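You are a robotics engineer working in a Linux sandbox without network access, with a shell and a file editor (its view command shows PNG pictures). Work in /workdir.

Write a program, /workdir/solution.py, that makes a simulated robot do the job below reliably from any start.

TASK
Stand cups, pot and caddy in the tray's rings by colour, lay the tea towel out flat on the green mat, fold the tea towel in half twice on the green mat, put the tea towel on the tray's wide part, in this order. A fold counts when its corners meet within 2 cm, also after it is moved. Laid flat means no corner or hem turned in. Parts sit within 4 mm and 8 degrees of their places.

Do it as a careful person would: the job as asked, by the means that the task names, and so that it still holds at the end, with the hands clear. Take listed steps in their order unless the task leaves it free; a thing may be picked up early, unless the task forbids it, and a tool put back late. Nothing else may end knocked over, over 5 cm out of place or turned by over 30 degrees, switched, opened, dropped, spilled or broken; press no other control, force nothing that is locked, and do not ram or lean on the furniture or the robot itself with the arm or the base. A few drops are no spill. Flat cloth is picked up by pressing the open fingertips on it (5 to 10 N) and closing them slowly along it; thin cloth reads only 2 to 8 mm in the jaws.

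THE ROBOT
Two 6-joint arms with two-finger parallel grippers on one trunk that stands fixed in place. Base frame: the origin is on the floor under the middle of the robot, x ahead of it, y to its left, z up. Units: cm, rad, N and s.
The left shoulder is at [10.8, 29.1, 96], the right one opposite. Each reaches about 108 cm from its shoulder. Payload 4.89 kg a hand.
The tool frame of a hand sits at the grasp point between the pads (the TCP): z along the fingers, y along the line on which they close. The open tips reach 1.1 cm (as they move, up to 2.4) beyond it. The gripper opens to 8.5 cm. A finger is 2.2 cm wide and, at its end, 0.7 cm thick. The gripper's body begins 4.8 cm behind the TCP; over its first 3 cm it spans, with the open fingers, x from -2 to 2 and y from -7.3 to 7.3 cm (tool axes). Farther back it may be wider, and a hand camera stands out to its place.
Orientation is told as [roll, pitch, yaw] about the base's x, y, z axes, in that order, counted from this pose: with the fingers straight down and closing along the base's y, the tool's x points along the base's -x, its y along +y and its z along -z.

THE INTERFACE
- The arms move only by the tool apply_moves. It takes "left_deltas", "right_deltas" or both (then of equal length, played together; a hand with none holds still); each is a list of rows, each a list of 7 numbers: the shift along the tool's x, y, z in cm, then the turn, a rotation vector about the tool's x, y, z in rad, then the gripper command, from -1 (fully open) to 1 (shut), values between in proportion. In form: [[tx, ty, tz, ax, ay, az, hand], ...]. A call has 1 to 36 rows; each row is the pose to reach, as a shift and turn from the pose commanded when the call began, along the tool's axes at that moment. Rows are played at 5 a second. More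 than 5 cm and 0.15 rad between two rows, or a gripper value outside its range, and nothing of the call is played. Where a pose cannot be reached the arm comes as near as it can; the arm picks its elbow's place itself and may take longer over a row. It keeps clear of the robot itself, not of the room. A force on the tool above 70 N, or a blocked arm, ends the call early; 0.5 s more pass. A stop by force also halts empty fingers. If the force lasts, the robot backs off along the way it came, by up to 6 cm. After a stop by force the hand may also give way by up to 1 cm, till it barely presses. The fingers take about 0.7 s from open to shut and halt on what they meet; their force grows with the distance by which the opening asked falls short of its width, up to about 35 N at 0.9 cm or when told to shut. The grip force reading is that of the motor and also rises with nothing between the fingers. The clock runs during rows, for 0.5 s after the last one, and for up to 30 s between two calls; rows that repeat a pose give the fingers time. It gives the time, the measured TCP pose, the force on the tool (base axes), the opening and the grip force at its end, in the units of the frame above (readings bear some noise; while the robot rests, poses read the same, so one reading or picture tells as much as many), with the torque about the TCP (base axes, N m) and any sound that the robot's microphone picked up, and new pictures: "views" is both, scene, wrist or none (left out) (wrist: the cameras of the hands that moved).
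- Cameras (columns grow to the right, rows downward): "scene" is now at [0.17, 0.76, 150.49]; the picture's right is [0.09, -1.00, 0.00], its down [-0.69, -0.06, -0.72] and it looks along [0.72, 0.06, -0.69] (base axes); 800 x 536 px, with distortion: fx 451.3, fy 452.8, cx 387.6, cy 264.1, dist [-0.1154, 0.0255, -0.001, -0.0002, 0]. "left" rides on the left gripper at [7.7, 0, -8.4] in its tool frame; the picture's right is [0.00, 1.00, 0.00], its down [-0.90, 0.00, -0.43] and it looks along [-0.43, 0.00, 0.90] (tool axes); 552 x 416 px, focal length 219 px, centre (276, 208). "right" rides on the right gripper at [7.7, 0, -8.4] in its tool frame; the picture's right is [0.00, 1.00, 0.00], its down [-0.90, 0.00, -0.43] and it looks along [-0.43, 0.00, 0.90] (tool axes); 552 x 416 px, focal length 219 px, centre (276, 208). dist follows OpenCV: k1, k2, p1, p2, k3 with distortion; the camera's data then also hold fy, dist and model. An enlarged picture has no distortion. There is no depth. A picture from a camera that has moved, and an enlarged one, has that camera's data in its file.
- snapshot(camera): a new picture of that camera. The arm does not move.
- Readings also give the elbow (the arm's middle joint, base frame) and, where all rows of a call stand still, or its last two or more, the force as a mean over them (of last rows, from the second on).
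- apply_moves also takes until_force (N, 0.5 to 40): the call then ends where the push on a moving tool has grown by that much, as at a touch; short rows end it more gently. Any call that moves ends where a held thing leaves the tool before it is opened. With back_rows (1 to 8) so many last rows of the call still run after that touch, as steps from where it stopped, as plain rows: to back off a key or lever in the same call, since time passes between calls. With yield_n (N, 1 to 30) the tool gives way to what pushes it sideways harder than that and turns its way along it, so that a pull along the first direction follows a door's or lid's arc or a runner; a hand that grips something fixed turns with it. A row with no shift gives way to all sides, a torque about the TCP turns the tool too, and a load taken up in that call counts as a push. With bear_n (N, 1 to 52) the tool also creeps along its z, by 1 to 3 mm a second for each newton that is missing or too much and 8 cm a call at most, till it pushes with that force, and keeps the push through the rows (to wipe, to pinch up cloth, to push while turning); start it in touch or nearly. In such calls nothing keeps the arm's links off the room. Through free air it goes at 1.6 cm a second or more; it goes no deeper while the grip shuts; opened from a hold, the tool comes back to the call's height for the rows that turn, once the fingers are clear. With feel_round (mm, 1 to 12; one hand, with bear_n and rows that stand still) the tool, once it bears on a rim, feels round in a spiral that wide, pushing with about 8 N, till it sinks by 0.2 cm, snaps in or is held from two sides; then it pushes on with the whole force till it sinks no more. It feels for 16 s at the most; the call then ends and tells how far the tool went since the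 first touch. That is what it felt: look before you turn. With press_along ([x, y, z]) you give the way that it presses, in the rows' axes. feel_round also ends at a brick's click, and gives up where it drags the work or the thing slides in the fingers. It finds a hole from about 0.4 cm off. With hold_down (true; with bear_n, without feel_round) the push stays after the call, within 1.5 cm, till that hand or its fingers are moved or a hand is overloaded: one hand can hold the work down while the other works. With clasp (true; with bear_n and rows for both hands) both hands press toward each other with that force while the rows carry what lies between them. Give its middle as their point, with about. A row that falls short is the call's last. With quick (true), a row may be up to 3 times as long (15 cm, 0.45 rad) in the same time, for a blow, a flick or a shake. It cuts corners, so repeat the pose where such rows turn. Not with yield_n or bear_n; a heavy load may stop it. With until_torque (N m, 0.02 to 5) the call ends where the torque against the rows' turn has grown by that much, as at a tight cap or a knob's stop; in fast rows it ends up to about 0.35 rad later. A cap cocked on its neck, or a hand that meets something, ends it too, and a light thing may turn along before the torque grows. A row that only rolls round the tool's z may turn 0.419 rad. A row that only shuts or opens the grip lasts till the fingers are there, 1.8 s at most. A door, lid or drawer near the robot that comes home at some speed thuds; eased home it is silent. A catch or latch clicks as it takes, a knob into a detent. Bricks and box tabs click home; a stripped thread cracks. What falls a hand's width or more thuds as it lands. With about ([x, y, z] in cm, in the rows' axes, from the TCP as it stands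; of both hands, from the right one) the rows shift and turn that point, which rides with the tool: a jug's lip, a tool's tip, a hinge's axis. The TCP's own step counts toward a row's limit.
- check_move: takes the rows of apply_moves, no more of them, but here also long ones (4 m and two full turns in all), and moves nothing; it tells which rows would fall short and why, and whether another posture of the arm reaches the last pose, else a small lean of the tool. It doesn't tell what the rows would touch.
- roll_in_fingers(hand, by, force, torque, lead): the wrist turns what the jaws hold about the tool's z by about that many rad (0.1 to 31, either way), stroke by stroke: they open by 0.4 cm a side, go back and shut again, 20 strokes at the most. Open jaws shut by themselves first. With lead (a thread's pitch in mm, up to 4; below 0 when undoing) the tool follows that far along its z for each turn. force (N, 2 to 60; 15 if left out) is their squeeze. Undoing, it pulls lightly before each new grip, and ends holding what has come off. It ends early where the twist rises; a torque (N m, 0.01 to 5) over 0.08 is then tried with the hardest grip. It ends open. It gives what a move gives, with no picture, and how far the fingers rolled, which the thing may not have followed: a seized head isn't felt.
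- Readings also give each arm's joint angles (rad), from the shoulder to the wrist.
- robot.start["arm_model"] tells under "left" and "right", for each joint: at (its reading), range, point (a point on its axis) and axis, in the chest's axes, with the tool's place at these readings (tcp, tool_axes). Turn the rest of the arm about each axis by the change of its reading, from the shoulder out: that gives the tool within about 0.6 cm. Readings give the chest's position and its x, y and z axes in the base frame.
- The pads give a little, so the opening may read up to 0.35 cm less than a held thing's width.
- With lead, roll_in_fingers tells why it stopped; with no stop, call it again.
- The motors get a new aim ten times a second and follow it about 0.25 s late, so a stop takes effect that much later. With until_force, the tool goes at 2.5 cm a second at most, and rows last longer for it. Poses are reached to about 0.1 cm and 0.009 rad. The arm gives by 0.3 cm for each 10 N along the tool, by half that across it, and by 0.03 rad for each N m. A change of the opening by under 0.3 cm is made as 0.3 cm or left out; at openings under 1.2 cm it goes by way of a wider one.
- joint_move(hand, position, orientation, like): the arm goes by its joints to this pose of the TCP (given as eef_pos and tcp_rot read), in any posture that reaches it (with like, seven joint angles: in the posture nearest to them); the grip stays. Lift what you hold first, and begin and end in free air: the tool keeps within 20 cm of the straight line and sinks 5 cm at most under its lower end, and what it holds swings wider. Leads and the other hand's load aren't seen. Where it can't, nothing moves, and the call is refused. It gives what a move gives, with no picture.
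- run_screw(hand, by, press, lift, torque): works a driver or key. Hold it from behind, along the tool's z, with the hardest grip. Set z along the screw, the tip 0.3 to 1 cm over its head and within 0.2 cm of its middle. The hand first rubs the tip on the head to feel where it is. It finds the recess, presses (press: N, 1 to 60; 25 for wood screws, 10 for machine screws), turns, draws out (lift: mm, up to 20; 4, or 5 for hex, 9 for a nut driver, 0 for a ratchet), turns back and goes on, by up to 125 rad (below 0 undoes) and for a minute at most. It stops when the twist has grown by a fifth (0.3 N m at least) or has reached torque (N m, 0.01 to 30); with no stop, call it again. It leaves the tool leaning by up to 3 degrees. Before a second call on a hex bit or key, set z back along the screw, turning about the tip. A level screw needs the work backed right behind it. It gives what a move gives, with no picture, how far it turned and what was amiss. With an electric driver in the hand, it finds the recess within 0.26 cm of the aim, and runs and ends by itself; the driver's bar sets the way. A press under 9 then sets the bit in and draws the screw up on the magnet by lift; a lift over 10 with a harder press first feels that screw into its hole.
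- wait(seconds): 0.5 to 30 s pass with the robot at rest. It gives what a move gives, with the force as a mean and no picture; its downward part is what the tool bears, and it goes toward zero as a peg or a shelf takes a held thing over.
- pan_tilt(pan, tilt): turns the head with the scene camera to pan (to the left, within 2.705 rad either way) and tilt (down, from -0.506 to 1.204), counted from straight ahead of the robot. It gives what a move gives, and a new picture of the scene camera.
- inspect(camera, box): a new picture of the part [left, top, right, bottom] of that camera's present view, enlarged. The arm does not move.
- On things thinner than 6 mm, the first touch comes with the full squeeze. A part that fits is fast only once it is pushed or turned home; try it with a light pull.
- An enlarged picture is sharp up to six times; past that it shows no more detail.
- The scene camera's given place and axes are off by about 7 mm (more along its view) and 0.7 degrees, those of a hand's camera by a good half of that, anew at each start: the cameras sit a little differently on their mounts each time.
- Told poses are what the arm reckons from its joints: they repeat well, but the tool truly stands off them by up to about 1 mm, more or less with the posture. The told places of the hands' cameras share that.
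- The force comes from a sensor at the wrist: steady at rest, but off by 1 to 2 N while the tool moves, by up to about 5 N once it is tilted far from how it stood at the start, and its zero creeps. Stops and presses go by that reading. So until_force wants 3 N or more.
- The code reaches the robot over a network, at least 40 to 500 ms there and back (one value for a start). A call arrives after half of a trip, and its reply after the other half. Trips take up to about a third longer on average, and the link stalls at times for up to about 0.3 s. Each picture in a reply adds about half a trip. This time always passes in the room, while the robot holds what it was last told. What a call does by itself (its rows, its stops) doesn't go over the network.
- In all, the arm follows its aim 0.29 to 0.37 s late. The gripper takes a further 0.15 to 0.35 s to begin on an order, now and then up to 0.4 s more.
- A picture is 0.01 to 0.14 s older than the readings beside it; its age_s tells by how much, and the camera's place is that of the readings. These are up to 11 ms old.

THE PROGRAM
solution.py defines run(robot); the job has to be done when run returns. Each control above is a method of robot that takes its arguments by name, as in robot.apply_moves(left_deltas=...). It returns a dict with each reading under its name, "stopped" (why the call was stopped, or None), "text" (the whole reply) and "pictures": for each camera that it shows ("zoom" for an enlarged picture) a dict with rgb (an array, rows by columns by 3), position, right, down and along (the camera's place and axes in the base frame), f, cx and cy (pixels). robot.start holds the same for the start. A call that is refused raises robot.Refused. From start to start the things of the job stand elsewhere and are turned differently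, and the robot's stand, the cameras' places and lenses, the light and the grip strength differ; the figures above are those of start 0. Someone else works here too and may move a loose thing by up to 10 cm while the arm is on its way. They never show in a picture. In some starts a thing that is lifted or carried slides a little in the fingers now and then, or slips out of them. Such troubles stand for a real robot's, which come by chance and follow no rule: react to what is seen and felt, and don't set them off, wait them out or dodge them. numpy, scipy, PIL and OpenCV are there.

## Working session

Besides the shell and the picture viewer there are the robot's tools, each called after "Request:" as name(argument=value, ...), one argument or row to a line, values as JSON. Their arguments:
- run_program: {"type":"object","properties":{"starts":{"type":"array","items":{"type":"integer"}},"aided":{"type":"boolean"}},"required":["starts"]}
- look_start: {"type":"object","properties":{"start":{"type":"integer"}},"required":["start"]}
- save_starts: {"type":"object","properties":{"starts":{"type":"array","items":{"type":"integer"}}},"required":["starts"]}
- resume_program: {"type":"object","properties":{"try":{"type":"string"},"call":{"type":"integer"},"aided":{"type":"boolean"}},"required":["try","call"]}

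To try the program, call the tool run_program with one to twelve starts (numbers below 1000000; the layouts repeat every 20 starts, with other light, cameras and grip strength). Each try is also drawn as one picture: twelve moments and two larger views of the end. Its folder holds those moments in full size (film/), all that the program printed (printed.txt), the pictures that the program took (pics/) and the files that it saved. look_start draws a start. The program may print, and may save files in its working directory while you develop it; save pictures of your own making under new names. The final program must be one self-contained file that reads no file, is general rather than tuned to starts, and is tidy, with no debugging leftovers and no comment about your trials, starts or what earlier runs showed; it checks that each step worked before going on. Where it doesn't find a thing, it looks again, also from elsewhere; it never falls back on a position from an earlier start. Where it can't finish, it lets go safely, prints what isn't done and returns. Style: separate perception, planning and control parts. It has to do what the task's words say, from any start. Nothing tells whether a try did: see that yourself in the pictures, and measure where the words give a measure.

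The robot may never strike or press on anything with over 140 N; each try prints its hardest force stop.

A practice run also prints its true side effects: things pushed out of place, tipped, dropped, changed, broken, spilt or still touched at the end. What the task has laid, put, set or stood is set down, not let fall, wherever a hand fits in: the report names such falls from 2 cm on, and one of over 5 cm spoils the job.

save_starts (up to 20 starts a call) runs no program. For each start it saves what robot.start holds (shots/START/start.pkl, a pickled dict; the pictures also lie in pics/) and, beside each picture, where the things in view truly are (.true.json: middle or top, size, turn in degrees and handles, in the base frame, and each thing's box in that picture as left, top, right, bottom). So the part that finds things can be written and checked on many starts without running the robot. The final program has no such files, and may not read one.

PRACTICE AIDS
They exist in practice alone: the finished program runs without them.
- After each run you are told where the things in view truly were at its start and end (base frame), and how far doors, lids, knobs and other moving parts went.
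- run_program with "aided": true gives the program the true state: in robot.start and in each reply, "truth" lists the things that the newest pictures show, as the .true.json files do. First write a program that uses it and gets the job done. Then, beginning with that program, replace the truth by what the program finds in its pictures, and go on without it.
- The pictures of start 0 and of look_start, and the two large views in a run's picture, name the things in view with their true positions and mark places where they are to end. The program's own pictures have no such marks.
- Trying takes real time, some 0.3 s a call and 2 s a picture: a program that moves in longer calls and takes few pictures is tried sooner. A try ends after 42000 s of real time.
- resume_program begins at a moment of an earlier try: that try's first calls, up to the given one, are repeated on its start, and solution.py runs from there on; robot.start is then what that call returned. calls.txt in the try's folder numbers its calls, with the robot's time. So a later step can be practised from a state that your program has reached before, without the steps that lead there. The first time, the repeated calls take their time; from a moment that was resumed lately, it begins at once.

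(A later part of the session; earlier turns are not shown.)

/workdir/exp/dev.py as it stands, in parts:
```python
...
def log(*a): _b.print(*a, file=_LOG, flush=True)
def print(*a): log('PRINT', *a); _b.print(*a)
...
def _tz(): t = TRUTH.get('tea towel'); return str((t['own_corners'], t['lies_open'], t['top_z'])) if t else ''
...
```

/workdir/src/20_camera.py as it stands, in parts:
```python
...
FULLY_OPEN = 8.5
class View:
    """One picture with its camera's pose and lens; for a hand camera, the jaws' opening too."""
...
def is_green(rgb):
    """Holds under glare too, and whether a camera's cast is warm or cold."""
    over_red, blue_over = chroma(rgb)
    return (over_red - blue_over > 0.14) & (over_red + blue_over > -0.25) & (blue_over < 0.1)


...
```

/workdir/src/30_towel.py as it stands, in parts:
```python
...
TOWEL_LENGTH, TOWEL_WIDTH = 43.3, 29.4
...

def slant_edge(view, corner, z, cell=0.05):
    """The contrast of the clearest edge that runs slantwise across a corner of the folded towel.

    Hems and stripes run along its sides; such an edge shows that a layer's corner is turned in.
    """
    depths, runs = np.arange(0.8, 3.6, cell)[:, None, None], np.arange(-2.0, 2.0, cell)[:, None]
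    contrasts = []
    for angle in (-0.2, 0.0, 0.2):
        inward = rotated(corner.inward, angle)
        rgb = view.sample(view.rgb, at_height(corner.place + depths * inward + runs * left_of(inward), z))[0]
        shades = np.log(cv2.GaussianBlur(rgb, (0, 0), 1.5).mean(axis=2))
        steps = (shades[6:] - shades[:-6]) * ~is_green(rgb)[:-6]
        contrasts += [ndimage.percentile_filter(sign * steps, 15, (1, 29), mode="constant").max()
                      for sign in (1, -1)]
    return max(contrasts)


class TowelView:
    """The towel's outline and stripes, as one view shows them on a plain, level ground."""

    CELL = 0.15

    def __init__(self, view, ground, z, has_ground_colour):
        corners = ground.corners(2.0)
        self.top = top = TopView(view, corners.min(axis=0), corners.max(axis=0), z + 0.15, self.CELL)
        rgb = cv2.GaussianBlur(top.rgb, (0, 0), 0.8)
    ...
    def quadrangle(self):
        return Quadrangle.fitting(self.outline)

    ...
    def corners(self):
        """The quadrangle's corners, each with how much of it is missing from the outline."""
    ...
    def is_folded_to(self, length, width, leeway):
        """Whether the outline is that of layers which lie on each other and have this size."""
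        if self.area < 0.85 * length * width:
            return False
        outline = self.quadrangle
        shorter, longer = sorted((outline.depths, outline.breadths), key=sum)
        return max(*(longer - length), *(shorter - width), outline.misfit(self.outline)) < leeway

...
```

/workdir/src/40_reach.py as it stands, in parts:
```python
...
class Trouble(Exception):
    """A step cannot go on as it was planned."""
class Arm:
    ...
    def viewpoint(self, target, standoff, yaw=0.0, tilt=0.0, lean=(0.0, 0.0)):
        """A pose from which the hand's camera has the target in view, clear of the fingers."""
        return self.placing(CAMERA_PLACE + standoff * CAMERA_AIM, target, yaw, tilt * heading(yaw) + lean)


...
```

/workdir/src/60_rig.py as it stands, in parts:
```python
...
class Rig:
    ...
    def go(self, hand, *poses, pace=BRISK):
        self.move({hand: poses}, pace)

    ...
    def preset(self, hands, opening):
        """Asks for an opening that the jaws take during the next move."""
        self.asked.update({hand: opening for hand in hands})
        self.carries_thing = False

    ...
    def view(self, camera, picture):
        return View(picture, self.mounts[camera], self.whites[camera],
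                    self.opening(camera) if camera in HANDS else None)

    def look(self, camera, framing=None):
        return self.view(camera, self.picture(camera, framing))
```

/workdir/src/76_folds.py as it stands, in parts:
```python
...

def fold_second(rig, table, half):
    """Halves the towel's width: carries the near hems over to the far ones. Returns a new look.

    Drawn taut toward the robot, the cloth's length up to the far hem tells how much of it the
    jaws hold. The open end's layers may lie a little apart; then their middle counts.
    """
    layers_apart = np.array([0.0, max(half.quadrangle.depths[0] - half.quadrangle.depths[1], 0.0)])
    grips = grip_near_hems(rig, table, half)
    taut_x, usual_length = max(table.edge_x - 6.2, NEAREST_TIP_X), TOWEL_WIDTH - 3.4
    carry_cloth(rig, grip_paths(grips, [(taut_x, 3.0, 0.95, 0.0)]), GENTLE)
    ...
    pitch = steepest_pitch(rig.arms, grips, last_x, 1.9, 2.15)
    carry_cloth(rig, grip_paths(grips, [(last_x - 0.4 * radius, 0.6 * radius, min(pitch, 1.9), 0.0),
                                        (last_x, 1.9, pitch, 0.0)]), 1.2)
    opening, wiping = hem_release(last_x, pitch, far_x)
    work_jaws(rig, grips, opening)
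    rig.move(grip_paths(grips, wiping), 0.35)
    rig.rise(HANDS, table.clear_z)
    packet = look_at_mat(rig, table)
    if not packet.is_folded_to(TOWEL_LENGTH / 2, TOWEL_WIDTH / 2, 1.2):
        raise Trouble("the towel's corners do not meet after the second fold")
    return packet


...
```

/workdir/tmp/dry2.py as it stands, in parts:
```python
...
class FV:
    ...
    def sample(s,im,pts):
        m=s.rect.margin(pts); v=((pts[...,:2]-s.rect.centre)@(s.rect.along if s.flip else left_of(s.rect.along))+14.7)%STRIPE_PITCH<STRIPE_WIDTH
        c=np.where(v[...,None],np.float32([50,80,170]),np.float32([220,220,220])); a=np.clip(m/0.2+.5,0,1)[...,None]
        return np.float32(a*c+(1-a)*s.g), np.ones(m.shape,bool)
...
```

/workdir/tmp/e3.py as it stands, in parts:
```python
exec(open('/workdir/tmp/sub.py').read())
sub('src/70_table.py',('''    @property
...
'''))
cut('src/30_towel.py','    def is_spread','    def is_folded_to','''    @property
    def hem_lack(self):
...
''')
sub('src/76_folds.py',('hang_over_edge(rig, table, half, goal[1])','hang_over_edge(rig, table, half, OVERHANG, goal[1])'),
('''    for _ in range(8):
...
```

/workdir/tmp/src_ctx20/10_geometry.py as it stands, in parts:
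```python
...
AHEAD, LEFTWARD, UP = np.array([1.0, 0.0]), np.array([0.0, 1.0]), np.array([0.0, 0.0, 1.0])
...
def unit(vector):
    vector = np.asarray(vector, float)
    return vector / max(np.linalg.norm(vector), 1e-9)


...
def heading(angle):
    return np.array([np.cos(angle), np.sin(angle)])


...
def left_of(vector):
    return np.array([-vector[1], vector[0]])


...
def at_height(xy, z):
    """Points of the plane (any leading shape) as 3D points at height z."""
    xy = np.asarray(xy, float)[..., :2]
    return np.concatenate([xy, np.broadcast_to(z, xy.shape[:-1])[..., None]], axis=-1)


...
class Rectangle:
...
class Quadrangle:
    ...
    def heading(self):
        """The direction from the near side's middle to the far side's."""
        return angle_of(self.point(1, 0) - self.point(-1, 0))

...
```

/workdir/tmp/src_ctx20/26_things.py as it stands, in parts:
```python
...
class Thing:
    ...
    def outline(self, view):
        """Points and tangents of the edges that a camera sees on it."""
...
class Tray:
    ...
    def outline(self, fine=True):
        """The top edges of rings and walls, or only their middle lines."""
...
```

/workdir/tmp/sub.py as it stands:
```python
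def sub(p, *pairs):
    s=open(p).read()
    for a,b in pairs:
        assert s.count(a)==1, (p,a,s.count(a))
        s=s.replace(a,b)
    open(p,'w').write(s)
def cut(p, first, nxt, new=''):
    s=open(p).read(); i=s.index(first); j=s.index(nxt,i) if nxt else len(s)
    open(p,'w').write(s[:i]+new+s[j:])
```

```bash
cd /workdir && cat > tmp/e1.py <<'EOF'
exec(open('/workdir/tmp/sub.py').read())
cut('src/30_towel.py', 'def slant_edge(', 'class TowelView:', '''def slant_edge(view, corner, inward, cell=0.05):
    """The contrast of the clearest edge that runs slantwise across a corner of the folded towel.

    Hems and stripes run along its sides; such an edge shows that a layer's corner is turned in.
    """
    depths, runs = np.arange(0.7, 3.6, cell)[:, None, None], np.arange(-2.0, 2.0, cell)[:, None]
    contrasts = []
    for way in (rotated(inward, angle) for angle in (-0.15, 0.0, 0.15)):
        rgb = view.sample(view.rgb, at_height(corner[:2] + depths * way + runs * left_of(way), corner[2]))[0]
        shades = ndimage.gaussian_filter(np.log(rgb.mean(axis=2) + 6.0), 0.1 / cell)
        across, along = np.gradient(shades, cell) * ~is_green(rgb)
        contrasts += [ndimage.percentile_filter(sign * across - np.abs(along), 30, (1, round(1.4 / cell)),
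                                                mode="constant").max() for sign in (1, -1)]
    return max(contrasts)


''')
sub('src/76_folds.py', ('''def fold_second(rig, table, half):
''', '''def hides_turned_corner(rig, table, outline):
    """Looks closely whether a layer's corner is turned in where the packet's four corners meet."""
    corner = at_height(outline.corners[1], table.z + 0.8)
    inward = heading(outline.bearing + math.pi / 4)
    patch = Rectangle(corner[:2] + 1.4 * inward, AHEAD, 8.0, 8.0)
    rig.preset(["right"], FULLY_OPEN)
    rig.go("right", rig.arms["right"].viewpoint(at_height(patch.centre, corner[2]), 20.0, 0.0, -0.24))
    return slant_edge(rig.look("right", at_height(patch.corners(), corner[2])), corner, inward) > 0.2


def fold_second(rig, table, half):
'''), ('''    if not packet.is_folded_to(TOWEL_LENGTH / 2, TOWEL_WIDTH / 2, 1.2):
        raise Trouble("the towel's corners do not meet after the second fold")
''', '''    if (not packet.is_folded_to(TOWEL_LENGTH / 2, TOWEL_WIDTH / 2, 1.2)
            or hides_turned_corner(rig, table, packet.quadrangle)):
        raise Trouble("the towel's corners do not meet after the second fold")
'''))
EOF
python3 tmp/e1.py && ./build.sh && cat > tmp/t116.py <<'EOF'
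exec(open('/workdir/tmp/load.py').read())
d=pickle.load(open('runs/050_start203/close.pkl','rb'))
c=d['corner']
for p in d['pics']:
    v=View(p,d['mount'],d['white'])
    place=c[:2]-(-1,1)
    print([round(float(slant_edge(v, at_height(place+off,c[2]+0.3), unit(np.array(w,float)))),3) for off,w in (((0,0),(-1,1)),((0,2.5),(-1,1)),((-2.5,0),(-1,1)),((0,4),(-1,-1)),((-3,-0.5),(1,1)))])
EOF
python3 tmp/t116.py
```

```text
3095 solution.py
[0.61, 0.13, 0.304, 0.1, 0.023]
[0.256, 1.849, 0.212, 0.082, 0.013]
[0.753, 0.146, 0.282, 0.112, 0.038]
[1.166, 0.161, 0.95, 0.174, 1.308]
[0.694, 0.114, 0.398, 0.125, 0.073]
[1.103, 0.28, 0.679, 0.244, 1.013]
[0.828, 0.149, 0.446, 0.182, 0.002]
```

```bash
cd /workdir && sed -i 's/corner, inward) > 0.2/corner, inward) > 0.3/' src/76_folds.py && cat > exp/w3.py <<'EOF'
# close looks at the half's open corners (log only) and record of the packet's close look
_CL = []
_se = slant_edge
def slant_edge(view, corner, inward, *a):
    r = _se(view, corner, inward, *a)
    d = dict(view.__dict__); d.pop('rgb', None)
    _CL.append(dict(view=d, corner=corner, inward=inward, score=r, truth=TRUTH.get('tea towel', {}).get('own_corners')))
    _pickle.dump(_CL, open('close.pkl', 'wb'))
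    log('   > SLANT', round(float(r), 2), corner, _tz())
    return r
_ff = fold_first
def fold_first(rig, table, flat):
    half = _ff(rig, table, flat)
    for index, turn_ in ((0, -math.pi / 4), (1, math.pi / 4)):
        corner = at_height(half.quadrangle.corners[index], table.z + 0.4); inward = heading(half.quadrangle.bearing + turn_)
        patch = Rectangle(corner[:2] + 1.4 * inward, AHEAD, 8.0, 8.0)
        rig.preset(["right"], FULLY_OPEN)
        rig.go("right", rig.arms["right"].viewpoint(at_height(patch.centre, corner[2]), 20.0, 0.0, -0.24))
        slant_edge(rig.look("right", at_height(patch.corners(), corner[2])), corner, inward)
    return half
EOF
./build.sh dev exp/w3.py; sed -n 95,125p src/40_reach.py; cat src/62_cloth.py
```

```text
3242 solution.py
    """The hand as balls in tool axes: their centres and radii."""
    tip, inner = tip_reach(opening), opening / 2
    balls = [(x, side * (inner + y), tip - back, 0.0) for side in (-1, 1)
             for x in (-FINGER_HALF_WIDTH, 0.0, FINGER_HALF_WIDTH)
             for y in (0.0, FINGER_THICKNESS) for back in (0.0, 1.2, 2.4, 3.6)]
    balls += [(x, side * (inner + y), tip - back, 0.7) for side in (-1, 1) for x in (-0.7, 0.7)
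              for y, back in ((1.0, 4.4), (1.8, 5.4), (2.4, 6.8))]
    balls += [(0.0, y, -6.8, 2.0) for y in np.linspace(-inner - 1, inner + 1, 5)]
    knuckle = (3.1, -9.0) + 3.2 * heading(0.58 - math.asin((inner - 0.55) / 5.75))
    balls += [(x, side * y, z, 0.9) for side in (-1, 1) for x in (-0.6, 0.6)
              for y, z in np.linspace(knuckle, (inner + 2.4, tip - 5.8), 3)]
    balls += [(0.0, 0.0, z, 4.2) for z in (-11.0, -15.0, -19.0)] + [(0.0, 0.0, -24.0, 6.0)]
    balls += [(CAMERA_PLACE[0], y, CAMERA_PLACE[2] - 1.0, 2.8) for y in (-1.0, 1.0)]
    balls = np.array(balls)
    return balls[:, :3], balls[:, 3]


def path_rows(paths, pace):
    """Poses for each row along the hands' paths, evenly spaced and gentle at both ends."""
    rows = {hand: [] for hand in paths}
    legs = len(next(iter(paths.values()))) - 1
    for leg in range(legs):
        ends = {hand: path[leg:leg + 2] for hand, path in paths.items()}
        count = math.ceil(max(max(distance(a.position, b.position) / pace, a.turn_to(b) / 0.14)
                              for a, b in ends.values()) + 1e-6)
        marks = list(np.arange(1.0, count + 1))
        if count > 1:
            marks = [0.4] * (leg == 0) + marks[:-1] + [count - 0.4] * (leg == legs - 1) + marks[-1:]
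        for hand, (a, b) in ends.items():
            rows[hand] += [a.toward(b, mark / count) for mark in marks]
    return rows


# ======================================================================================
# Control: pinching, stretching, sliding and letting go of cloth
# ======================================================================================

PINCH_PRESS, SLIDE_PRESS = 8.0, 5.0


def set_fingertips_down(rig, poses, clear_z):
    """Brings the hands by way of a clear height to just above the poses; an idle one makes room."""
    rig.rise(HANDS, clear_z, BRISK)
    rig.park([hand for hand in HANDS if hand not in poses])
    rig.move({hand: [pose.raised_to(clear_z), pose.shifted(3.5 * UP)]
              for hand, pose in poses.items()})
    rig.move({hand: [pose.shifted(0.4 * UP)] for hand, pose in poses.items()}, GENTLE)


def holds_cloth(rig, hand):
    return rig.asked[hand] == 0.0 and 0.06 < rig.opening(hand) < 2.2


def check_hold(rig, hands):
    if not all(holds_cloth(rig, hand) for hand in hands):
        raise Trouble("the towel is not between the fingers")


def take_cloth(rig, pinches, clear_z):
    """Presses the open fingertips on the cloth, shuts them and checks that they hold it."""
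    for hand, pinch in pinches.items():
        rig.preset([hand], pinch.opening)
    set_fingertips_down(rig, {hand: pinch.pose for hand, pinch in pinches.items()}, clear_z)
    rig.shut_on_ground(pinches, PINCH_PRESS)
    check_hold(rig, pinches)


def carry_cloth(rig, paths, pace):
    rig.move(paths, pace)
    check_hold(rig, paths)


def pull_taut(rig, longest, pace):
    """Moves the hands apart along y until the cloth between them is taut; returns its span."""
    def span():
        return rig.tip("left")[1] - rig.tip("right")[1]

    shift = at_height(LEFTWARD * max(longest - span(), 0.0) / 2, 0.0)
    paths = {hand: [rig.pose(hand), rig.pose(hand).shifted(SIDE[hand] * shift)] for hand in HANDS}
    rig.play(path_rows(paths, pace), until_force=3.0)
    check_hold(rig, HANDS)
    return span()


def release_cloth(rig, hands, clear_z):
    """Opens the jaws if they are shut and draws the fingers back along themselves, then up."""
    rig.grip([hand for hand in hands if rig.asked[hand] < PARTED], PARTED)
    rig.move({hand: [pose.shifted(-5.0 * pose.axes[:, 2])]
              for hand in hands for pose in [rig.pose(hand)]}, 2.0)
    rig.rise(hands, clear_z, BRISK)


def slide_cloth(rig, strokes, opening, clear_z, pace=GENTLE):
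    """Presses the open fingertips on the cloth and slides it along strokes."""
    rig.preset(strokes, opening)
    set_fingertips_down(rig, {hand: poses[0] for hand, poses in strokes.items()}, clear_z)
    rows = path_rows(strokes, pace)
    for first in range(0, min(map(len, rows.values())), 32):
        above = {hand: (rig.pose(hand).position - rows[hand][first].position) * UP for hand in rows}
        rig.play({hand: [rig.pose(hand)] * 4 + [pose.shifted(above[hand]) for pose in poses[first:][:32]]
                  for hand, poses in rows.items()}, bear_n=SLIDE_PRESS)
    rig.rise(strokes, clear_z)


def slide_held_cloth(rig, paths, clear_z):
    """Slides cloth that the left hand holds, with the right fingertips pressed on its other end."""
    landing = paths["right"][0]
    rig.preset(["right"], WIDE_OPENING)
    rig.go("right", landing.raised_to(clear_z + 3.0), landing.shifted(3.5 * UP))
    rig.move({"left": paths["left"][:1], "right": [landing.shifted(0.4 * UP)]}, GENTLE)
    rig.play({"right": [rig.pose("right")] * 5}, bear_n=PINCH_PRESS)
    rows = path_rows(paths, 1.2)
    for first in range(0, len(rows["left"]), 24):
        easing = np.clip((rig.reply["right_ft_force"][2] - PINCH_PRESS) / 40, -0.2, 0.2)
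        above = (rig.pose("right").position - rows["right"][max(first - 1, 0)].position + easing) * UP
        if not rig.play({"left": rows["left"][first:][:24],
                         "right": [pose.shifted(above) for pose in rows["right"][first:][:24]]}):
            raise Trouble(rig.reply["stopped"])
        check_hold(rig, ["left"])
    rig.rise(["right"], clear_z + 3.0)
    rig.park(["right"])


def scoop_cloth(rig, strokes, clear_z, crimp=False):
    """Takes the open fingertips along strokes without pressing; to crimp, pinches at their end."""
    rig.preset(strokes, PINCH_OPENING)
    set_fingertips_down(rig, {hand: poses[0] for hand, poses in strokes.items()}, clear_z)
    rig.move(strokes, 0.4)
    if crimp:
        rig.shut_on_ground(strokes, PINCH_PRESS)
        release_cloth(rig, strokes, clear_z)
    rig.rise(strokes, clear_z)


def work_jaws(rig, grips, stations):
    """Plays one row for each station of face grips, with the opening that it tells."""
    rig.preset(grips, stations[-1][-1])
    rig.play(grip_paths(grips, stations), [opening for *_, opening in stations])


def take_hem(rig, grips, approach, clear_z):
    """Takes a hem that hangs over the table's edge by its faces; tells whether all hands have it."""
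    around, lifting, shutting = approach
    rig.park([hand for hand in HANDS if hand not in grips])
    rig.preset(grips, FULLY_OPEN)
    rig.move(grip_paths(grips, around[:1]))
    rig.move(grip_paths(grips, around[1:]), STEADY)
    rig.move(grip_paths(grips, lifting), 0.7)
    work_jaws(rig, grips, shutting)
    if all(holds_cloth(rig, hand) for hand in grips):
        return True
    release_cloth(rig, grips, clear_z)
    return False
```

Request:
run_program(
  starts=[220,221,222,223,224,225,226,227,228,229,230,231],
  aided=true,
)

```text
start 220: the program ran to its end; ended at 786 s after 309 calls; force stops 0; side effects: none; picture: runs/051_start220/film.png
truly, at the start (base frame, cm): tea tray middle [95.0, 37.6, 73.0], turned -90.0 degrees; small tea cup middle [75.8, 15.7, 74.6], turned 102.0 degrees; small tea cup middle [94.4, 15.8, 74.6], turned -115.0 degrees; sugar pot middle [66.0, 18.6, 74.8], turned -113.0 degrees; tea caddy middle [85.2, 15.7, 74.8], turned 167.0 degrees; tea towel middle [72.8, 36.7, 73.8], its own corners [[71.5, 49.4, 72.2], [67.0, 41.7, 72.1], [78.2, 22.4, 72.1], [68.9, 30.4, 74.0]], 19% lying open; green mat top [89.0, -15.2, 72.0], turned -90.0 degrees; tray's wide part top [95.0, 33.8, 72.6], turned -90.0 degrees
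truly, at the end (base frame, cm): tea tray middle [95.0, 37.6, 73.0], turned -90.0 degrees; small tea cup middle [91.8, 47.6, 75.2], turned 103.0 degrees; small tea cup middle [84.8, 47.7, 75.2], turned -115.0 degrees; sugar pot middle [98.6, 47.6, 75.4], turned -113.0 degrees; tea caddy middle [105.3, 47.5, 75.4], turned 167.0 degrees; tea towel middle [94.6, 33.6, 73.0], its own corners [[84.0, 26.5, 72.7], [85.6, 28.5, 73.2], [84.0, 26.7, 73.6], [84.1, 26.5, 72.9]], 26% lying open; green mat top [89.0, -15.2, 72.0], turned -90.0 degrees; tray's wide part top [95.0, 33.8, 72.6], turned -90.0 degrees; folded yellow t-shirt middle [73.8, -61.4, 75.1], turned 1.0 degrees; folded yellow t-shirt middle [73.5, -61.6, 73.0], turned -1.0 degrees; microfibre cloth middle [70.1, 82.9, 74.3], its own corners [[52.4, 98.7, 74.3], [54.5, 66.4, 74.3], [86.8, 67.8, 74.4], [84.7, 100.0, 74.3]], 100% lying open
Done.

start 221: the program ran to its end; ended at 568 s after 244 calls; force stops 0; side effects: none; picture: runs/051_start221/film.png
truly, at the start (base frame, cm): tea tray middle [89.1, 35.4, 73.0], turned -1.0 degrees; small tea cup middle [64.2, 16.4, 74.6], turned -98.0 degrees; small tea cup middle [93.2, 15.1, 74.6], turned 136.0 degrees; sugar pot middle [53.0, 20.7, 74.8], turned 40.0 degrees; tea caddy middle [80.2, 15.9, 74.8], turned 12.0 degrees; tea towel middle [62.6, 38.7, 73.8], its own corners [[67.2, 50.2, 72.1], [59.4, 44.7, 72.1], [65.4, 24.5, 72.1], [63.4, 33.5, 75.0]], 22% lying open; green mat top [79.0, -15.2, 72.0], turned -90.0 degrees; tray's wide part top [92.9, 35.3, 72.6], turned -1.0 degrees
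truly, at the end (base frame, cm): tea tray middle [89.1, 35.4, 73.0], turned -1.0 degrees; small tea cup middle [78.8, 25.2, 75.2], turned -98.0 degrees; small tea cup middle [78.9, 32.1, 75.2], turned 137.0 degrees; sugar pot middle [79.1, 38.9, 75.4], turned 39.0 degrees; tea caddy middle [79.1, 45.6, 75.4], turned 12.0 degrees; tea towel middle [93.2, 35.2, 73.0], its own corners [[100.2, 24.5, 73.1], [99.6, 24.6, 72.9], [100.1, 24.4, 72.7], [99.4, 24.6, 73.3]], 25% lying open; green mat top [79.0, -15.2, 72.0], turned -90.0 degrees; tray's wide part top [92.9, 35.3, 72.6], turned -1.0 degrees; folded yellow t-shirt middle [63.8, -61.4, 75.1], turned 1.0 degrees; folded yellow t-shirt middle [63.5, -61.6, 73.0], turned -1.0 degrees; microfibre cloth middle [60.1, 82.9, 74.3], its own corners [[42.4, 98.7, 74.3], [44.5, 66.4, 74.3], [76.8, 67.8, 74.4], [74.7, 100.0, 74.3]], 100% lying open
truly, parts that move: window handle turns from 0 (shut) to 90 (open) degrees: 0 at the start, 0 to 0 on the way, 0 at the end
Done.

start 222: the program ran to its end; ended at 621 s after 246 calls; force stops 0; side effects: none; picture: runs/051_start222/film.png
truly, at the start (base frame, cm): tea tray middle [94.6, 36.7, 73.0], turned -1.0 degrees; small tea cup middle [65.4, 13.2, 74.6], turned 105.0 degrees; small tea cup middle [90.3, 16.1, 74.6], turned -85.0 degrees; sugar pot middle [59.0, 22.5, 74.8], turned 96.0 degrees; tea caddy middle [74.7, 17.9, 74.8], turned -87.0 degrees; tea towel middle [71.5, 35.4, 74.0], its own corners [[70.4, 47.9, 72.1], [65.5, 40.0, 72.1], [78.4, 23.5, 72.1], [79.6, 26.5, 72.1]], 21% lying open; green mat top [84.0, -15.2, 72.0], turned -90.0 degrees; tray's wide part top [98.3, 36.6, 72.6], turned -1.0 degrees
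truly, at the end (base frame, cm): tea tray middle [94.6, 36.7, 73.0], turned -1.0 degrees; small tea cup middle [84.2, 26.8, 75.2], turned 104.0 degrees; small tea cup middle [84.3, 33.5, 75.2], turned -85.0 degrees; sugar pot middle [84.5, 40.3, 75.4], turned 96.0 degrees; tea caddy middle [84.7, 47.1, 75.4], turned -87.0 degrees; tea towel middle [98.8, 36.5, 73.0], its own corners [[105.7, 25.9, 73.2], [106.0, 26.5, 73.1], [105.4, 26.1, 73.6], [105.5, 26.0, 72.8]], 26% lying open; green mat top [84.0, -15.2, 72.0], turned -90.0 degrees; tray's wide part top [98.3, 36.6, 72.6], turned -1.0 degrees; folded yellow t-shirt middle [68.8, -61.4, 75.1], turned 1.0 degrees; folded yellow t-shirt middle [68.5, -61.6, 73.0], turned -1.0 degrees; microfibre cloth middle [65.1, 82.9, 74.3], its own corners [[47.4, 98.7, 74.3], [49.5, 66.4, 74.3], [81.8, 67.8, 74.4], [79.7, 100.0, 74.3]], 100% lying open
truly, parts that move: window handle turns from 0 (shut) to 90 (open) degrees: 0 at the start, 0 to 0 on the way, 0 at the end
Done.

start 223: the program ran to its end; ended at 733 s after 303 calls; force stops 0; side effects: none; picture: runs/051_start223/film.png
truly, at the start (base frame, cm): tea tray middle [90.4, 37.1, 73.0], turned 92.0 degrees; small tea cup middle [60.5, 14.2, 74.6], turned -172.0 degrees; small tea cup middle [93.8, 12.9, 74.6], turned 128.0 degrees; sugar pot middle [55.6, 24.3, 74.8], turned 93.0 degrees; tea caddy middle [71.9, 14.7, 74.8], turned -165.0 degrees; tea towel middle [59.7, 38.3, 74.0], its own corners [[57.7, 50.1, 72.1], [54.4, 41.3, 72.1], [66.4, 24.9, 72.3], [54.9, 34.2, 73.0]], 19% lying open; green mat top [79.0, -15.2, 72.0], turned -90.0 degrees; tray's wide part top [90.3, 40.8, 72.6], turned 92.0 degrees; microfibre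 cloth middle [60.1, 82.9, 74.3], its own corners [[42.4, 98.7, 74.3], [44.5, 66.4, 74.3], [76.7, 67.8, 74.4], [74.7, 100.1, 74.3]], 100% lying open; teapot lid middle [87.9, 75.3, 86.9], turned 110.0 degrees; teapot middle [88.0, 75.0, 79.9], turned 110.0 degrees
truly, at the end (base frame, cm): tea tray middle [90.4, 37.1, 73.0], turned 92.0 degrees; small tea cup middle [94.2, 27.1, 75.2], turned -135.0 degrees; small tea cup middle [100.8, 27.3, 75.2], turned 128.0 degrees; sugar pot middle [87.4, 26.8, 75.4], turned 93.0 degrees; tea caddy middle [80.7, 26.6, 75.4], turned -165.0 degrees; tea towel middle [89.9, 41.5, 73.0], its own corners [[79.3, 34.1, 73.2], [79.4, 35.0, 72.7], [80.0, 34.6, 72.7], [79.1, 35.5, 73.3]], 27% lying open; green mat top [79.0, -15.2, 72.0], turned -90.0 degrees; tray's wide part top [90.3, 40.8, 72.6], turned 92.0 degrees; folded yellow t-shirt middle [63.8, -61.4, 75.1], turned 1.0 degrees; folded yellow t-shirt middle [63.5, -61.6, 73.0], turned -1.0 degrees; microfibre cloth middle [60.1, 82.9, 74.3], its own corners [[42.4, 98.7, 74.3], [44.5, 66.4, 74.3], [76.7, 67.8, 74.4], [74.7, 100.1, 74.3]], 100% lying open
truly, parts that move: window handle turns from 0 (shut) to 90 (open) degrees: 0 at the start, 0 to 0 on the way, 0 at the end
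Looking again: the cup is no longer where it was.
Looking again: the towel is not between the fingers.
Looking again: the towel is not between the fingers.
Done.

start 224: the program crashed; ended at 1454 s after 529 calls; force stops 0; side effects: tea towel is still touched; picture: runs/051_start224/film.png
truly, at the start (base frame, cm): tea tray middle [97.4, 35.9, 73.0], turned 99.0 degrees; small tea cup middle [72.5, 15.6, 74.6], turned -98.0 degrees; small tea cup middle [93.8, 13.4, 74.6], turned -34.0 degrees; sugar pot middle [64.0, 17.7, 74.8], turned -11.0 degrees; tea caddy middle [82.2, 13.4, 74.8], turned -108.0 degrees; tea towel middle [71.1, 36.2, 73.9], its own corners [[69.7, 48.0, 72.1], [64.6, 40.0, 72.1], [78.0, 22.4, 72.1], [80.3, 28.3, 72.1]], 22% lying open; green mat top [89.0, -15.2, 72.0], turned -90.0 degrees; tray's wide part top [96.8, 39.6, 72.6], turned 99.0 degrees
truly, at the end (base frame, cm): tea tray middle [97.4, 35.9, 73.0], turned 99.0 degrees; small tea cup middle [109.1, 27.6, 75.2], turned -180.0 degrees; small tea cup middle [102.4, 26.5, 75.2], turned -36.0 degrees; sugar pot middle [95.7, 25.4, 75.4], turned -10.0 degrees; tea caddy middle [89.0, 24.2, 75.4], turned -108.0 degrees; tea towel middle [104.3, -16.6, 95.9], its own corners [[105.3, -10.2, 83.2], [102.8, 10.3, 100.3], [104.6, -25.7, 80.1], [104.2, -39.2, 100.1]], 17% lying open; green mat top [89.0, -15.2, 72.0], turned -90.0 degrees; tray's wide part top [96.8, 39.6, 72.6], turned 99.0 degrees; yellow t-shirt middle [97.2, -62.8, 75.8], its own corners (two of the hem, then the upper outer ends) [[95.0, -65.8, 72.5], [96.0, -60.0, 72.5], [94.0, -53.4, 72.5], [101.6, -67.8, 72.5]], the middle of its top edge [97.7, -59.3, 78.4], 17% lying open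; shirt basket middle [96.7, -61.7, 74.7], turned -90.0 degrees
Looking again: the cup is no longer where it was.
Looking again: the towel is not between the fingers.
Beginning anew with the towel: the towel's corners do not meet after the first fold.
Looking again: the towel offers no two corners to slide it by.
Beginning anew with the towel: the towel's corners do not meet after the second fold.
Looking again: the towel is not between the fingers.
DEV-EXC RuntimeError: dev time cap

start 225: the program ran to its end; ended at 684 s after 257 calls; force stops 0; side effects: none; picture: runs/051_start225/film.png
truly, at the start (base frame, cm): tea tray middle [93.1, 31.4, 73.0], turned 7.0 degrees; small tea cup middle [68.8, 10.7, 74.6], turned -85.0 degrees; small tea cup middle [93.3, 9.1, 74.6], turned 125.0 degrees; sugar pot middle [60.5, 11.1, 74.8], turned -106.0 degrees; tea caddy middle [81.0, 10.6, 74.8], turned -25.0 degrees; tea towel middle [65.9, 31.1, 74.0], its own corners [[63.3, 43.2, 72.3], [59.9, 34.6, 72.1], [74.6, 19.4, 72.1], [74.7, 24.1, 72.1]], 20% lying open; green mat top [84.0, -20.2, 72.0], turned -90.0 degrees; tray's wide part top [96.8, 31.8, 72.6], turned 7.0 degrees; microfibre cloth middle [65.1, 77.9, 74.3], its own corners [[47.4, 93.7, 74.3], [49.5, 61.4, 74.3], [81.8, 62.8, 74.4], [79.7, 95.0, 74.3]], 100% lying open; teapot lid middle [92.9, 70.3, 86.9], turned 110.0 degrees
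truly, at the end (base frame, cm): tea tray middle [93.2, 31.2, 73.0], turned 5.0 degrees; small tea cup middle [84.1, 20.1, 75.2], turned -86.0 degrees; small tea cup middle [83.4, 26.9, 75.2], turned 123.0 degrees; sugar pot middle [82.8, 33.9, 75.4], turned -112.0 degrees; tea caddy middle [82.2, 40.3, 75.4], turned -26.0 degrees; tea towel middle [97.2, 32.1, 73.0], its own corners [[105.5, 22.5, 73.2], [105.4, 22.9, 72.8], [105.5, 23.1, 72.7], [104.6, 22.2, 73.2]], 26% lying open; green mat top [84.0, -20.2, 72.0], turned -90.0 degrees; tray's wide part top [96.9, 31.5, 72.6], turned 5.0 degrees; microfibre cloth middle [65.1, 77.9, 74.3], its own corners [[47.4, 93.7, 74.3], [49.5, 61.4, 74.3], [81.8, 62.8, 74.4], [79.7, 95.0, 74.3]], 100% lying open; folded yellow t-shirt middle [68.8, -66.4, 75.1], turned 1.0 degrees; folded yellow t-shirt middle [68.5, -66.6, 73.0], turned -1.0 degrees
truly, parts that move: window handle turns from 0 (shut) to 90 (open) degrees: 0 at the start, 0 to 0 on the way, 0 at the end
Looking again: the cup is no longer where it was.
Looking again: stopped in row 7 (left hand): the held thing left the tool; the commanded pose is now the measured one.
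Done.

start 226: the program ran to its end; ended at 633 s after 256 calls; force stops 0; side effects: none; picture: runs/051_start226/film.png
truly, at the start (base frame, cm): tea tray middle [92.4, 31.1, 73.0], turned 1.0 degrees; small tea cup middle [70.0, 8.7, 74.6], turned -1.0 degrees; small tea cup middle [93.9, 9.4, 74.6], turned 107.0 degrees; sugar pot middle [60.5, 14.8, 74.8], turned -98.0 degrees; tea caddy middle [82.8, 8.3, 74.8], turned 103.0 degrees; tea towel middle [63.6, 31.8, 74.1], its own corners [[62.6, 43.2, 72.1], [58.3, 35.9, 72.1], [71.6, 18.7, 72.1], [59.8, 24.8, 74.5]], 20% lying open; green mat top [84.0, -20.2, 72.0], turned -90.0 degrees; tray's wide part top [96.1, 31.2, 72.6], turned 1.0 degrees
truly, at the end (base frame, cm): tea tray middle [92.4, 31.1, 73.0], turned 1.0 degrees; small tea cup middle [82.3, 20.7, 75.2], turned 0.0 degrees; small tea cup middle [82.2, 27.5, 75.2], turned 96.0 degrees; sugar pot middle [82.1, 34.4, 75.4], turned -98.0 degrees; tea caddy middle [82.1, 41.1, 75.4], turned 103.0 degrees; tea towel middle [96.5, 30.9, 73.0], its own corners [[103.8, 20.5, 73.4], [102.9, 20.4, 72.8], [103.7, 20.7, 72.8], [102.6, 20.3, 73.5]], 26% lying open; green mat top [84.0, -20.2, 72.0], turned -90.0 degrees; tray's wide part top [96.1, 31.2, 72.6], turned 1.0 degrees; microfibre cloth middle [65.1, 77.9, 74.3], its own corners [[47.4, 93.7, 74.3], [49.5, 61.4, 74.3], [81.8, 62.8, 74.4], [79.7, 95.0, 74.3]], 100% lying open; folded yellow t-shirt middle [68.8, -66.4, 75.1], turned 1.0 degrees; folded yellow t-shirt middle [68.5, -66.6, 73.0], turned -1.0 degrees
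truly, parts that move: window handle turns from 0 (shut) to 90 (open) degrees: 0 at the start, 0 to 0 on the way, 0 at the end
Looking again: the cup is no longer where it was.
Done.

start 227: the program ran to its end; ended at 890 s after 362 calls; force stops 0; side effects: none; picture: runs/051_start227/film.png
truly, at the start (base frame, cm): tea tray middle [95.1, 30.9, 73.0], turned 3.0 degrees; small tea cup middle [71.5, 10.8, 74.6], turned -109.0 degrees; small tea cup middle [87.7, 10.7, 74.6], turned -105.0 degrees; sugar pot middle [62.3, 9.0, 74.8], turned -134.0 degrees; tea caddy middle [80.0, 8.0, 74.8], turned -83.0 degrees; tea towel middle [69.0, 34.4, 74.1], its own corners [[70.3, 47.2, 72.1], [64.3, 40.7, 72.1], [72.5, 20.5, 72.1], [73.5, 25.8, 72.1]], 21% lying open; green mat top [84.0, -20.2, 72.0], turned -90.0 degrees; tray's wide part top [98.8, 31.1, 72.6], turned 3.0 degrees
truly, at the end (base frame, cm): tea tray middle [95.1, 30.9, 73.0], turned 3.0 degrees; small tea cup middle [85.6, 20.1, 75.2], turned -106.0 degrees; small tea cup middle [85.1, 26.9, 75.2], turned -131.0 degrees; sugar pot middle [84.8, 33.7, 75.4], turned -134.0 degrees; tea caddy middle [84.4, 40.5, 75.4], turned -83.0 degrees; tea towel middle [99.1, 30.4, 73.0], its own corners [[106.9, 20.3, 73.1], [106.0, 20.2, 72.9], [106.3, 20.2, 72.7], [105.7, 20.1, 73.3]], 26% lying open; green mat top [84.0, -20.2, 72.0], turned -90.0 degrees; tray's wide part top [98.8, 31.1, 72.6], turned 3.0 degrees; microfibre cloth middle [65.1, 77.9, 74.3], its own corners [[47.4, 93.7, 74.3], [49.5, 61.4, 74.3], [81.8, 62.8, 74.4], [79.7, 95.0, 74.3]], 100% lying open; folded yellow t-shirt middle [68.8, -66.4, 75.1], turned 1.0 degrees; folded yellow t-shirt middle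 [68.5, -66.6, 73.0], turned -1.0 degrees
truly, parts that move: window handle turns from 0 (shut) to 90 (open) degrees: 0 at the start, 0 to 0 on the way, 0 at the end
Done.

start 228: the program ran to its end; ended at 585 s after 239 calls; force stops 0; side effects: none; picture: runs/051_start228/film.png
truly, at the start (base frame, cm): tea tray middle [95.0, 36.5, 73.0], turned -2.0 degrees; small tea cup middle [70.3, 14.6, 74.6], turned -85.0 degrees; small tea cup middle [91.6, 15.4, 74.6], turned -61.0 degrees; sugar pot middle [62.1, 15.7, 74.8], turned -108.0 degrees; tea caddy middle [78.6, 16.0, 74.8], turned -102.0 degrees; tea towel middle [66.1, 34.8, 73.9], its own corners [[65.0, 47.8, 72.1], [60.9, 38.8, 72.1], [73.4, 20.2, 72.1], [62.1, 32.3, 73.1]], 21% lying open; green mat top [84.0, -15.2, 72.0], turned -90.0 degrees; tray's wide part top [98.8, 36.4, 72.6], turned -2.0 degrees
truly, at the end (base frame, cm): tea tray middle [95.0, 36.5, 73.0], turned -2.0 degrees; small tea cup middle [84.8, 33.5, 75.2], turned -68.0 degrees; small tea cup middle [84.5, 26.7, 75.2], turned -61.0 degrees; sugar pot middle [85.0, 40.2, 75.4], turned -108.0 degrees; tea caddy middle [85.3, 47.0, 75.4], turned -102.0 degrees; tea towel middle [99.0, 36.2, 73.0], its own corners [[105.9, 25.3, 73.2], [105.2, 25.4, 72.9], [105.3, 25.3, 72.7], [105.1, 25.4, 73.3]], 26% lying open; green mat top [84.0, -15.2, 72.0], turned -90.0 degrees; tray's wide part top [98.8, 36.4, 72.6], turned -2.0 degrees; folded yellow t-shirt middle [68.8, -61.4, 75.1], turned 1.0 degrees; folded yellow t-shirt middle [68.5, -61.6, 73.0], turned -1.0 degrees; microfibre cloth middle [65.1, 82.9, 74.3], its own corners [[47.4, 98.7, 74.3], [49.5, 66.4, 74.3], [81.8, 67.8, 74.4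], [79.7, 100.0, 74.3]], 100% lying open
truly, parts that move: window handle turns from 0 (shut) to 90 (open) degrees: 0 at the start, 0 to 0 on the way, 0 at the end
Done.

start 229: the program ran to its end; ended at 556 s after 228 calls; force stops 0; side effects: none; picture: runs/051_start229/film.png
truly, at the start (base frame, cm): tea tray middle [94.0, 41.1, 73.0], turned 3.0 degrees; small tea cup middle [68.6, 22.0, 74.6], turned -72.0 degrees; small tea cup middle [93.5, 18.1, 74.6], turned -96.0 degrees; sugar pot middle [60.3, 10.0, 74.8], turned -10.0 degrees; tea caddy middle [83.6, 20.4, 74.8], turned -89.0 degrees; tea towel middle [69.6, 41.0, 73.9], its own corners [[70.2, 53.2, 72.3], [64.8, 45.5, 72.1], [73.7, 26.6, 72.1], [63.7, 36.0, 72.8]], 18% lying open; green mat top [84.0, -10.2, 72.0], turned -90.0 degrees; tray's wide part top [97.7, 41.3, 72.6], turned 3.0 degrees
truly, at the end (base frame, cm): tea tray middle [94.0, 41.1, 73.0], turned 3.0 degrees; small tea cup middle [84.4, 30.3, 75.2], turned -72.0 degrees; small tea cup middle [84.1, 37.1, 75.2], turned -96.0 degrees; sugar pot middle [83.6, 44.0, 75.4], turned -10.0 degrees; tea caddy middle [83.4, 50.8, 75.4], turned -90.0 degrees; tea towel middle [97.9, 41.2, 73.0], its own corners [[105.7, 31.1, 73.3], [105.0, 31.1, 72.9], [105.4, 31.0, 72.7], [104.7, 30.8, 73.6]], 26% lying open; green mat top [84.0, -10.2, 72.0], turned -90.0 degrees; tray's wide part top [97.7, 41.3, 72.6], turned 3.0 degrees; folded yellow t-shirt middle [68.8, -56.4, 75.1], turned 1.0 degrees; folded yellow t-shirt middle [68.5, -56.6, 73.0], turned -1.0 degrees; microfibre cloth middle [65.1, 87.9, 74.3], its own corners [[47.4, 103.7, 74.3], [49.5, 71.4, 74.3], [81.8, 72.8, 74.4], [79.7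, 105.0, 74.3]], 100% lying open
truly, parts that move: window handle turns from 0 (shut) to 90 (open) degrees: 0 at the start, 0 to 0 on the way, 0 at the end
Done.

start 230: the program ran to its end; ended at 1293 s after 494 calls; force stops 0; side effects: none; picture: runs/051_start230/film.png
truly, at the start (base frame, cm): tea tray middle [90.9, 41.0, 73.0], turned -1.0 degrees; small tea cup middle [68.2, 19.9, 74.6], turned 127.0 degrees; small tea cup middle [91.5, 19.6, 74.6], turned -125.0 degrees; sugar pot middle [58.5, 18.9, 74.8], turned 42.0 degrees; tea caddy middle [81.9, 18.2, 74.8], turned -30.0 degrees; tea towel middle [63.6, 41.1, 74.0], its own corners [[62.1, 53.9, 72.1], [58.8, 45.1, 72.1], [70.5, 28.8, 72.1], [58.1, 37.0, 73.8]], 22% lying open; green mat top [84.0, -10.2, 72.0], turned -90.0 degrees; tray's wide part top [94.6, 41.0, 72.6], turned -1.0 degrees
truly, at the end (base frame, cm): tea tray middle [90.9, 41.0, 73.0], turned -1.0 degrees; small tea cup middle [80.6, 30.8, 75.2], turned 127.0 degrees; small tea cup middle [80.6, 37.7, 75.2], turned -125.0 degrees; sugar pot middle [80.8, 44.5, 75.4], turned 37.0 degrees; tea caddy middle [80.8, 51.3, 75.4], turned -33.0 degrees; tea towel middle [95.1, 40.8, 73.0], its own corners [[101.5, 30.1, 73.0], [101.0, 30.0, 73.3], [101.9, 30.2, 73.3], [101.4, 30.1, 73.1]], 26% lying open; green mat top [84.0, -10.2, 72.0], turned -90.0 degrees; tray's wide part top [94.6, 41.0, 72.6], turned -1.0 degrees; folded yellow t-shirt middle [68.8, -56.4, 75.1], turned 1.0 degrees; folded yellow t-shirt middle [68.5, -56.6, 73.0], turned -1.0 degrees; microfibre cloth middle [65.1, 87.9, 74.3], its own corners [[47.4, 103.7, 74.3], [49.5, 71.4, 74.3], [81.8, 72.8, 74.4], [79.7, 105.0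, 74.3]], 100% lying open
truly, parts that move: window handle turns from 0 (shut) to 90 (open) degrees: 0 at the start, 0 to 0 on the way, 0 at the end
Beginning anew with the towel: the towel's corners do not meet after the second fold.
Done.

start 231: the program ran to its end; ended at 973 s after 374 calls; force stops 0; side effects: none; picture: runs/051_start231/film.png
truly, at the start (base frame, cm): tea tray middle [92.0, 37.3, 73.0], turned 4.0 degrees; small tea cup middle [66.8, 13.4, 74.6], turned -167.0 degrees; small tea cup middle [84.0, 16.7, 74.6], turned -153.0 degrees; sugar pot middle [54.8, 21.5, 74.8], turned -93.0 degrees; tea caddy middle [74.4, 13.0, 74.8], turned -94.0 degrees; tea towel middle [62.6, 38.7, 74.2], its own corners [[66.4, 49.5, 72.1], [59.5, 45.0, 72.1], [64.0, 23.4, 73.6], [61.5, 36.6, 77.8]], 19% lying open; green mat top [79.0, -15.2, 72.0], turned -90.0 degrees; tray's wide part top [95.7, 37.6, 72.6], turned 4.0 degrees
truly, at the end (base frame, cm): tea tray middle [91.9, 37.4, 73.0], turned 2.0 degrees; small tea cup middle [82.1, 26.7, 75.2], turned -169.0 degrees; small tea cup middle [81.9, 33.5, 75.2], turned -155.0 degrees; sugar pot middle [81.7, 40.3, 75.4], turned -94.0 degrees; tea caddy middle [81.6, 47.2, 75.4], turned -61.0 degrees; tea towel middle [96.0, 37.2, 73.0], its own corners [[103.5, 26.9, 72.8], [103.6, 27.9, 73.1], [103.2, 27.3, 74.0], [103.3, 26.8, 72.7]], 26% lying open; green mat top [79.0, -15.2, 72.0], turned -90.0 degrees; tray's wide part top [95.6, 37.5, 72.6], turned 2.0 degrees; folded yellow t-shirt middle [63.8, -61.4, 75.1], turned 1.0 degrees; folded yellow t-shirt middle [63.5, -61.6, 73.0], turned -1.0 degrees; microfibre cloth middle [60.1, 82.9, 74.3], its own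 corners [[42.4, 98.7, 74.3], [44.5, 66.4, 74.3], [76.7, 67.8, 74.4], [74.7, 100.1, 74.3]], 100% lying open
truly, parts that move: window handle turns from 0 (shut) to 90 (open) degrees: 0 at the start, 0 to 0 on the way, 0 at the end
Looking again: stopped in row 6 (left hand): the held thing left the tool; the commanded pose is now the measured one.
Done.
```

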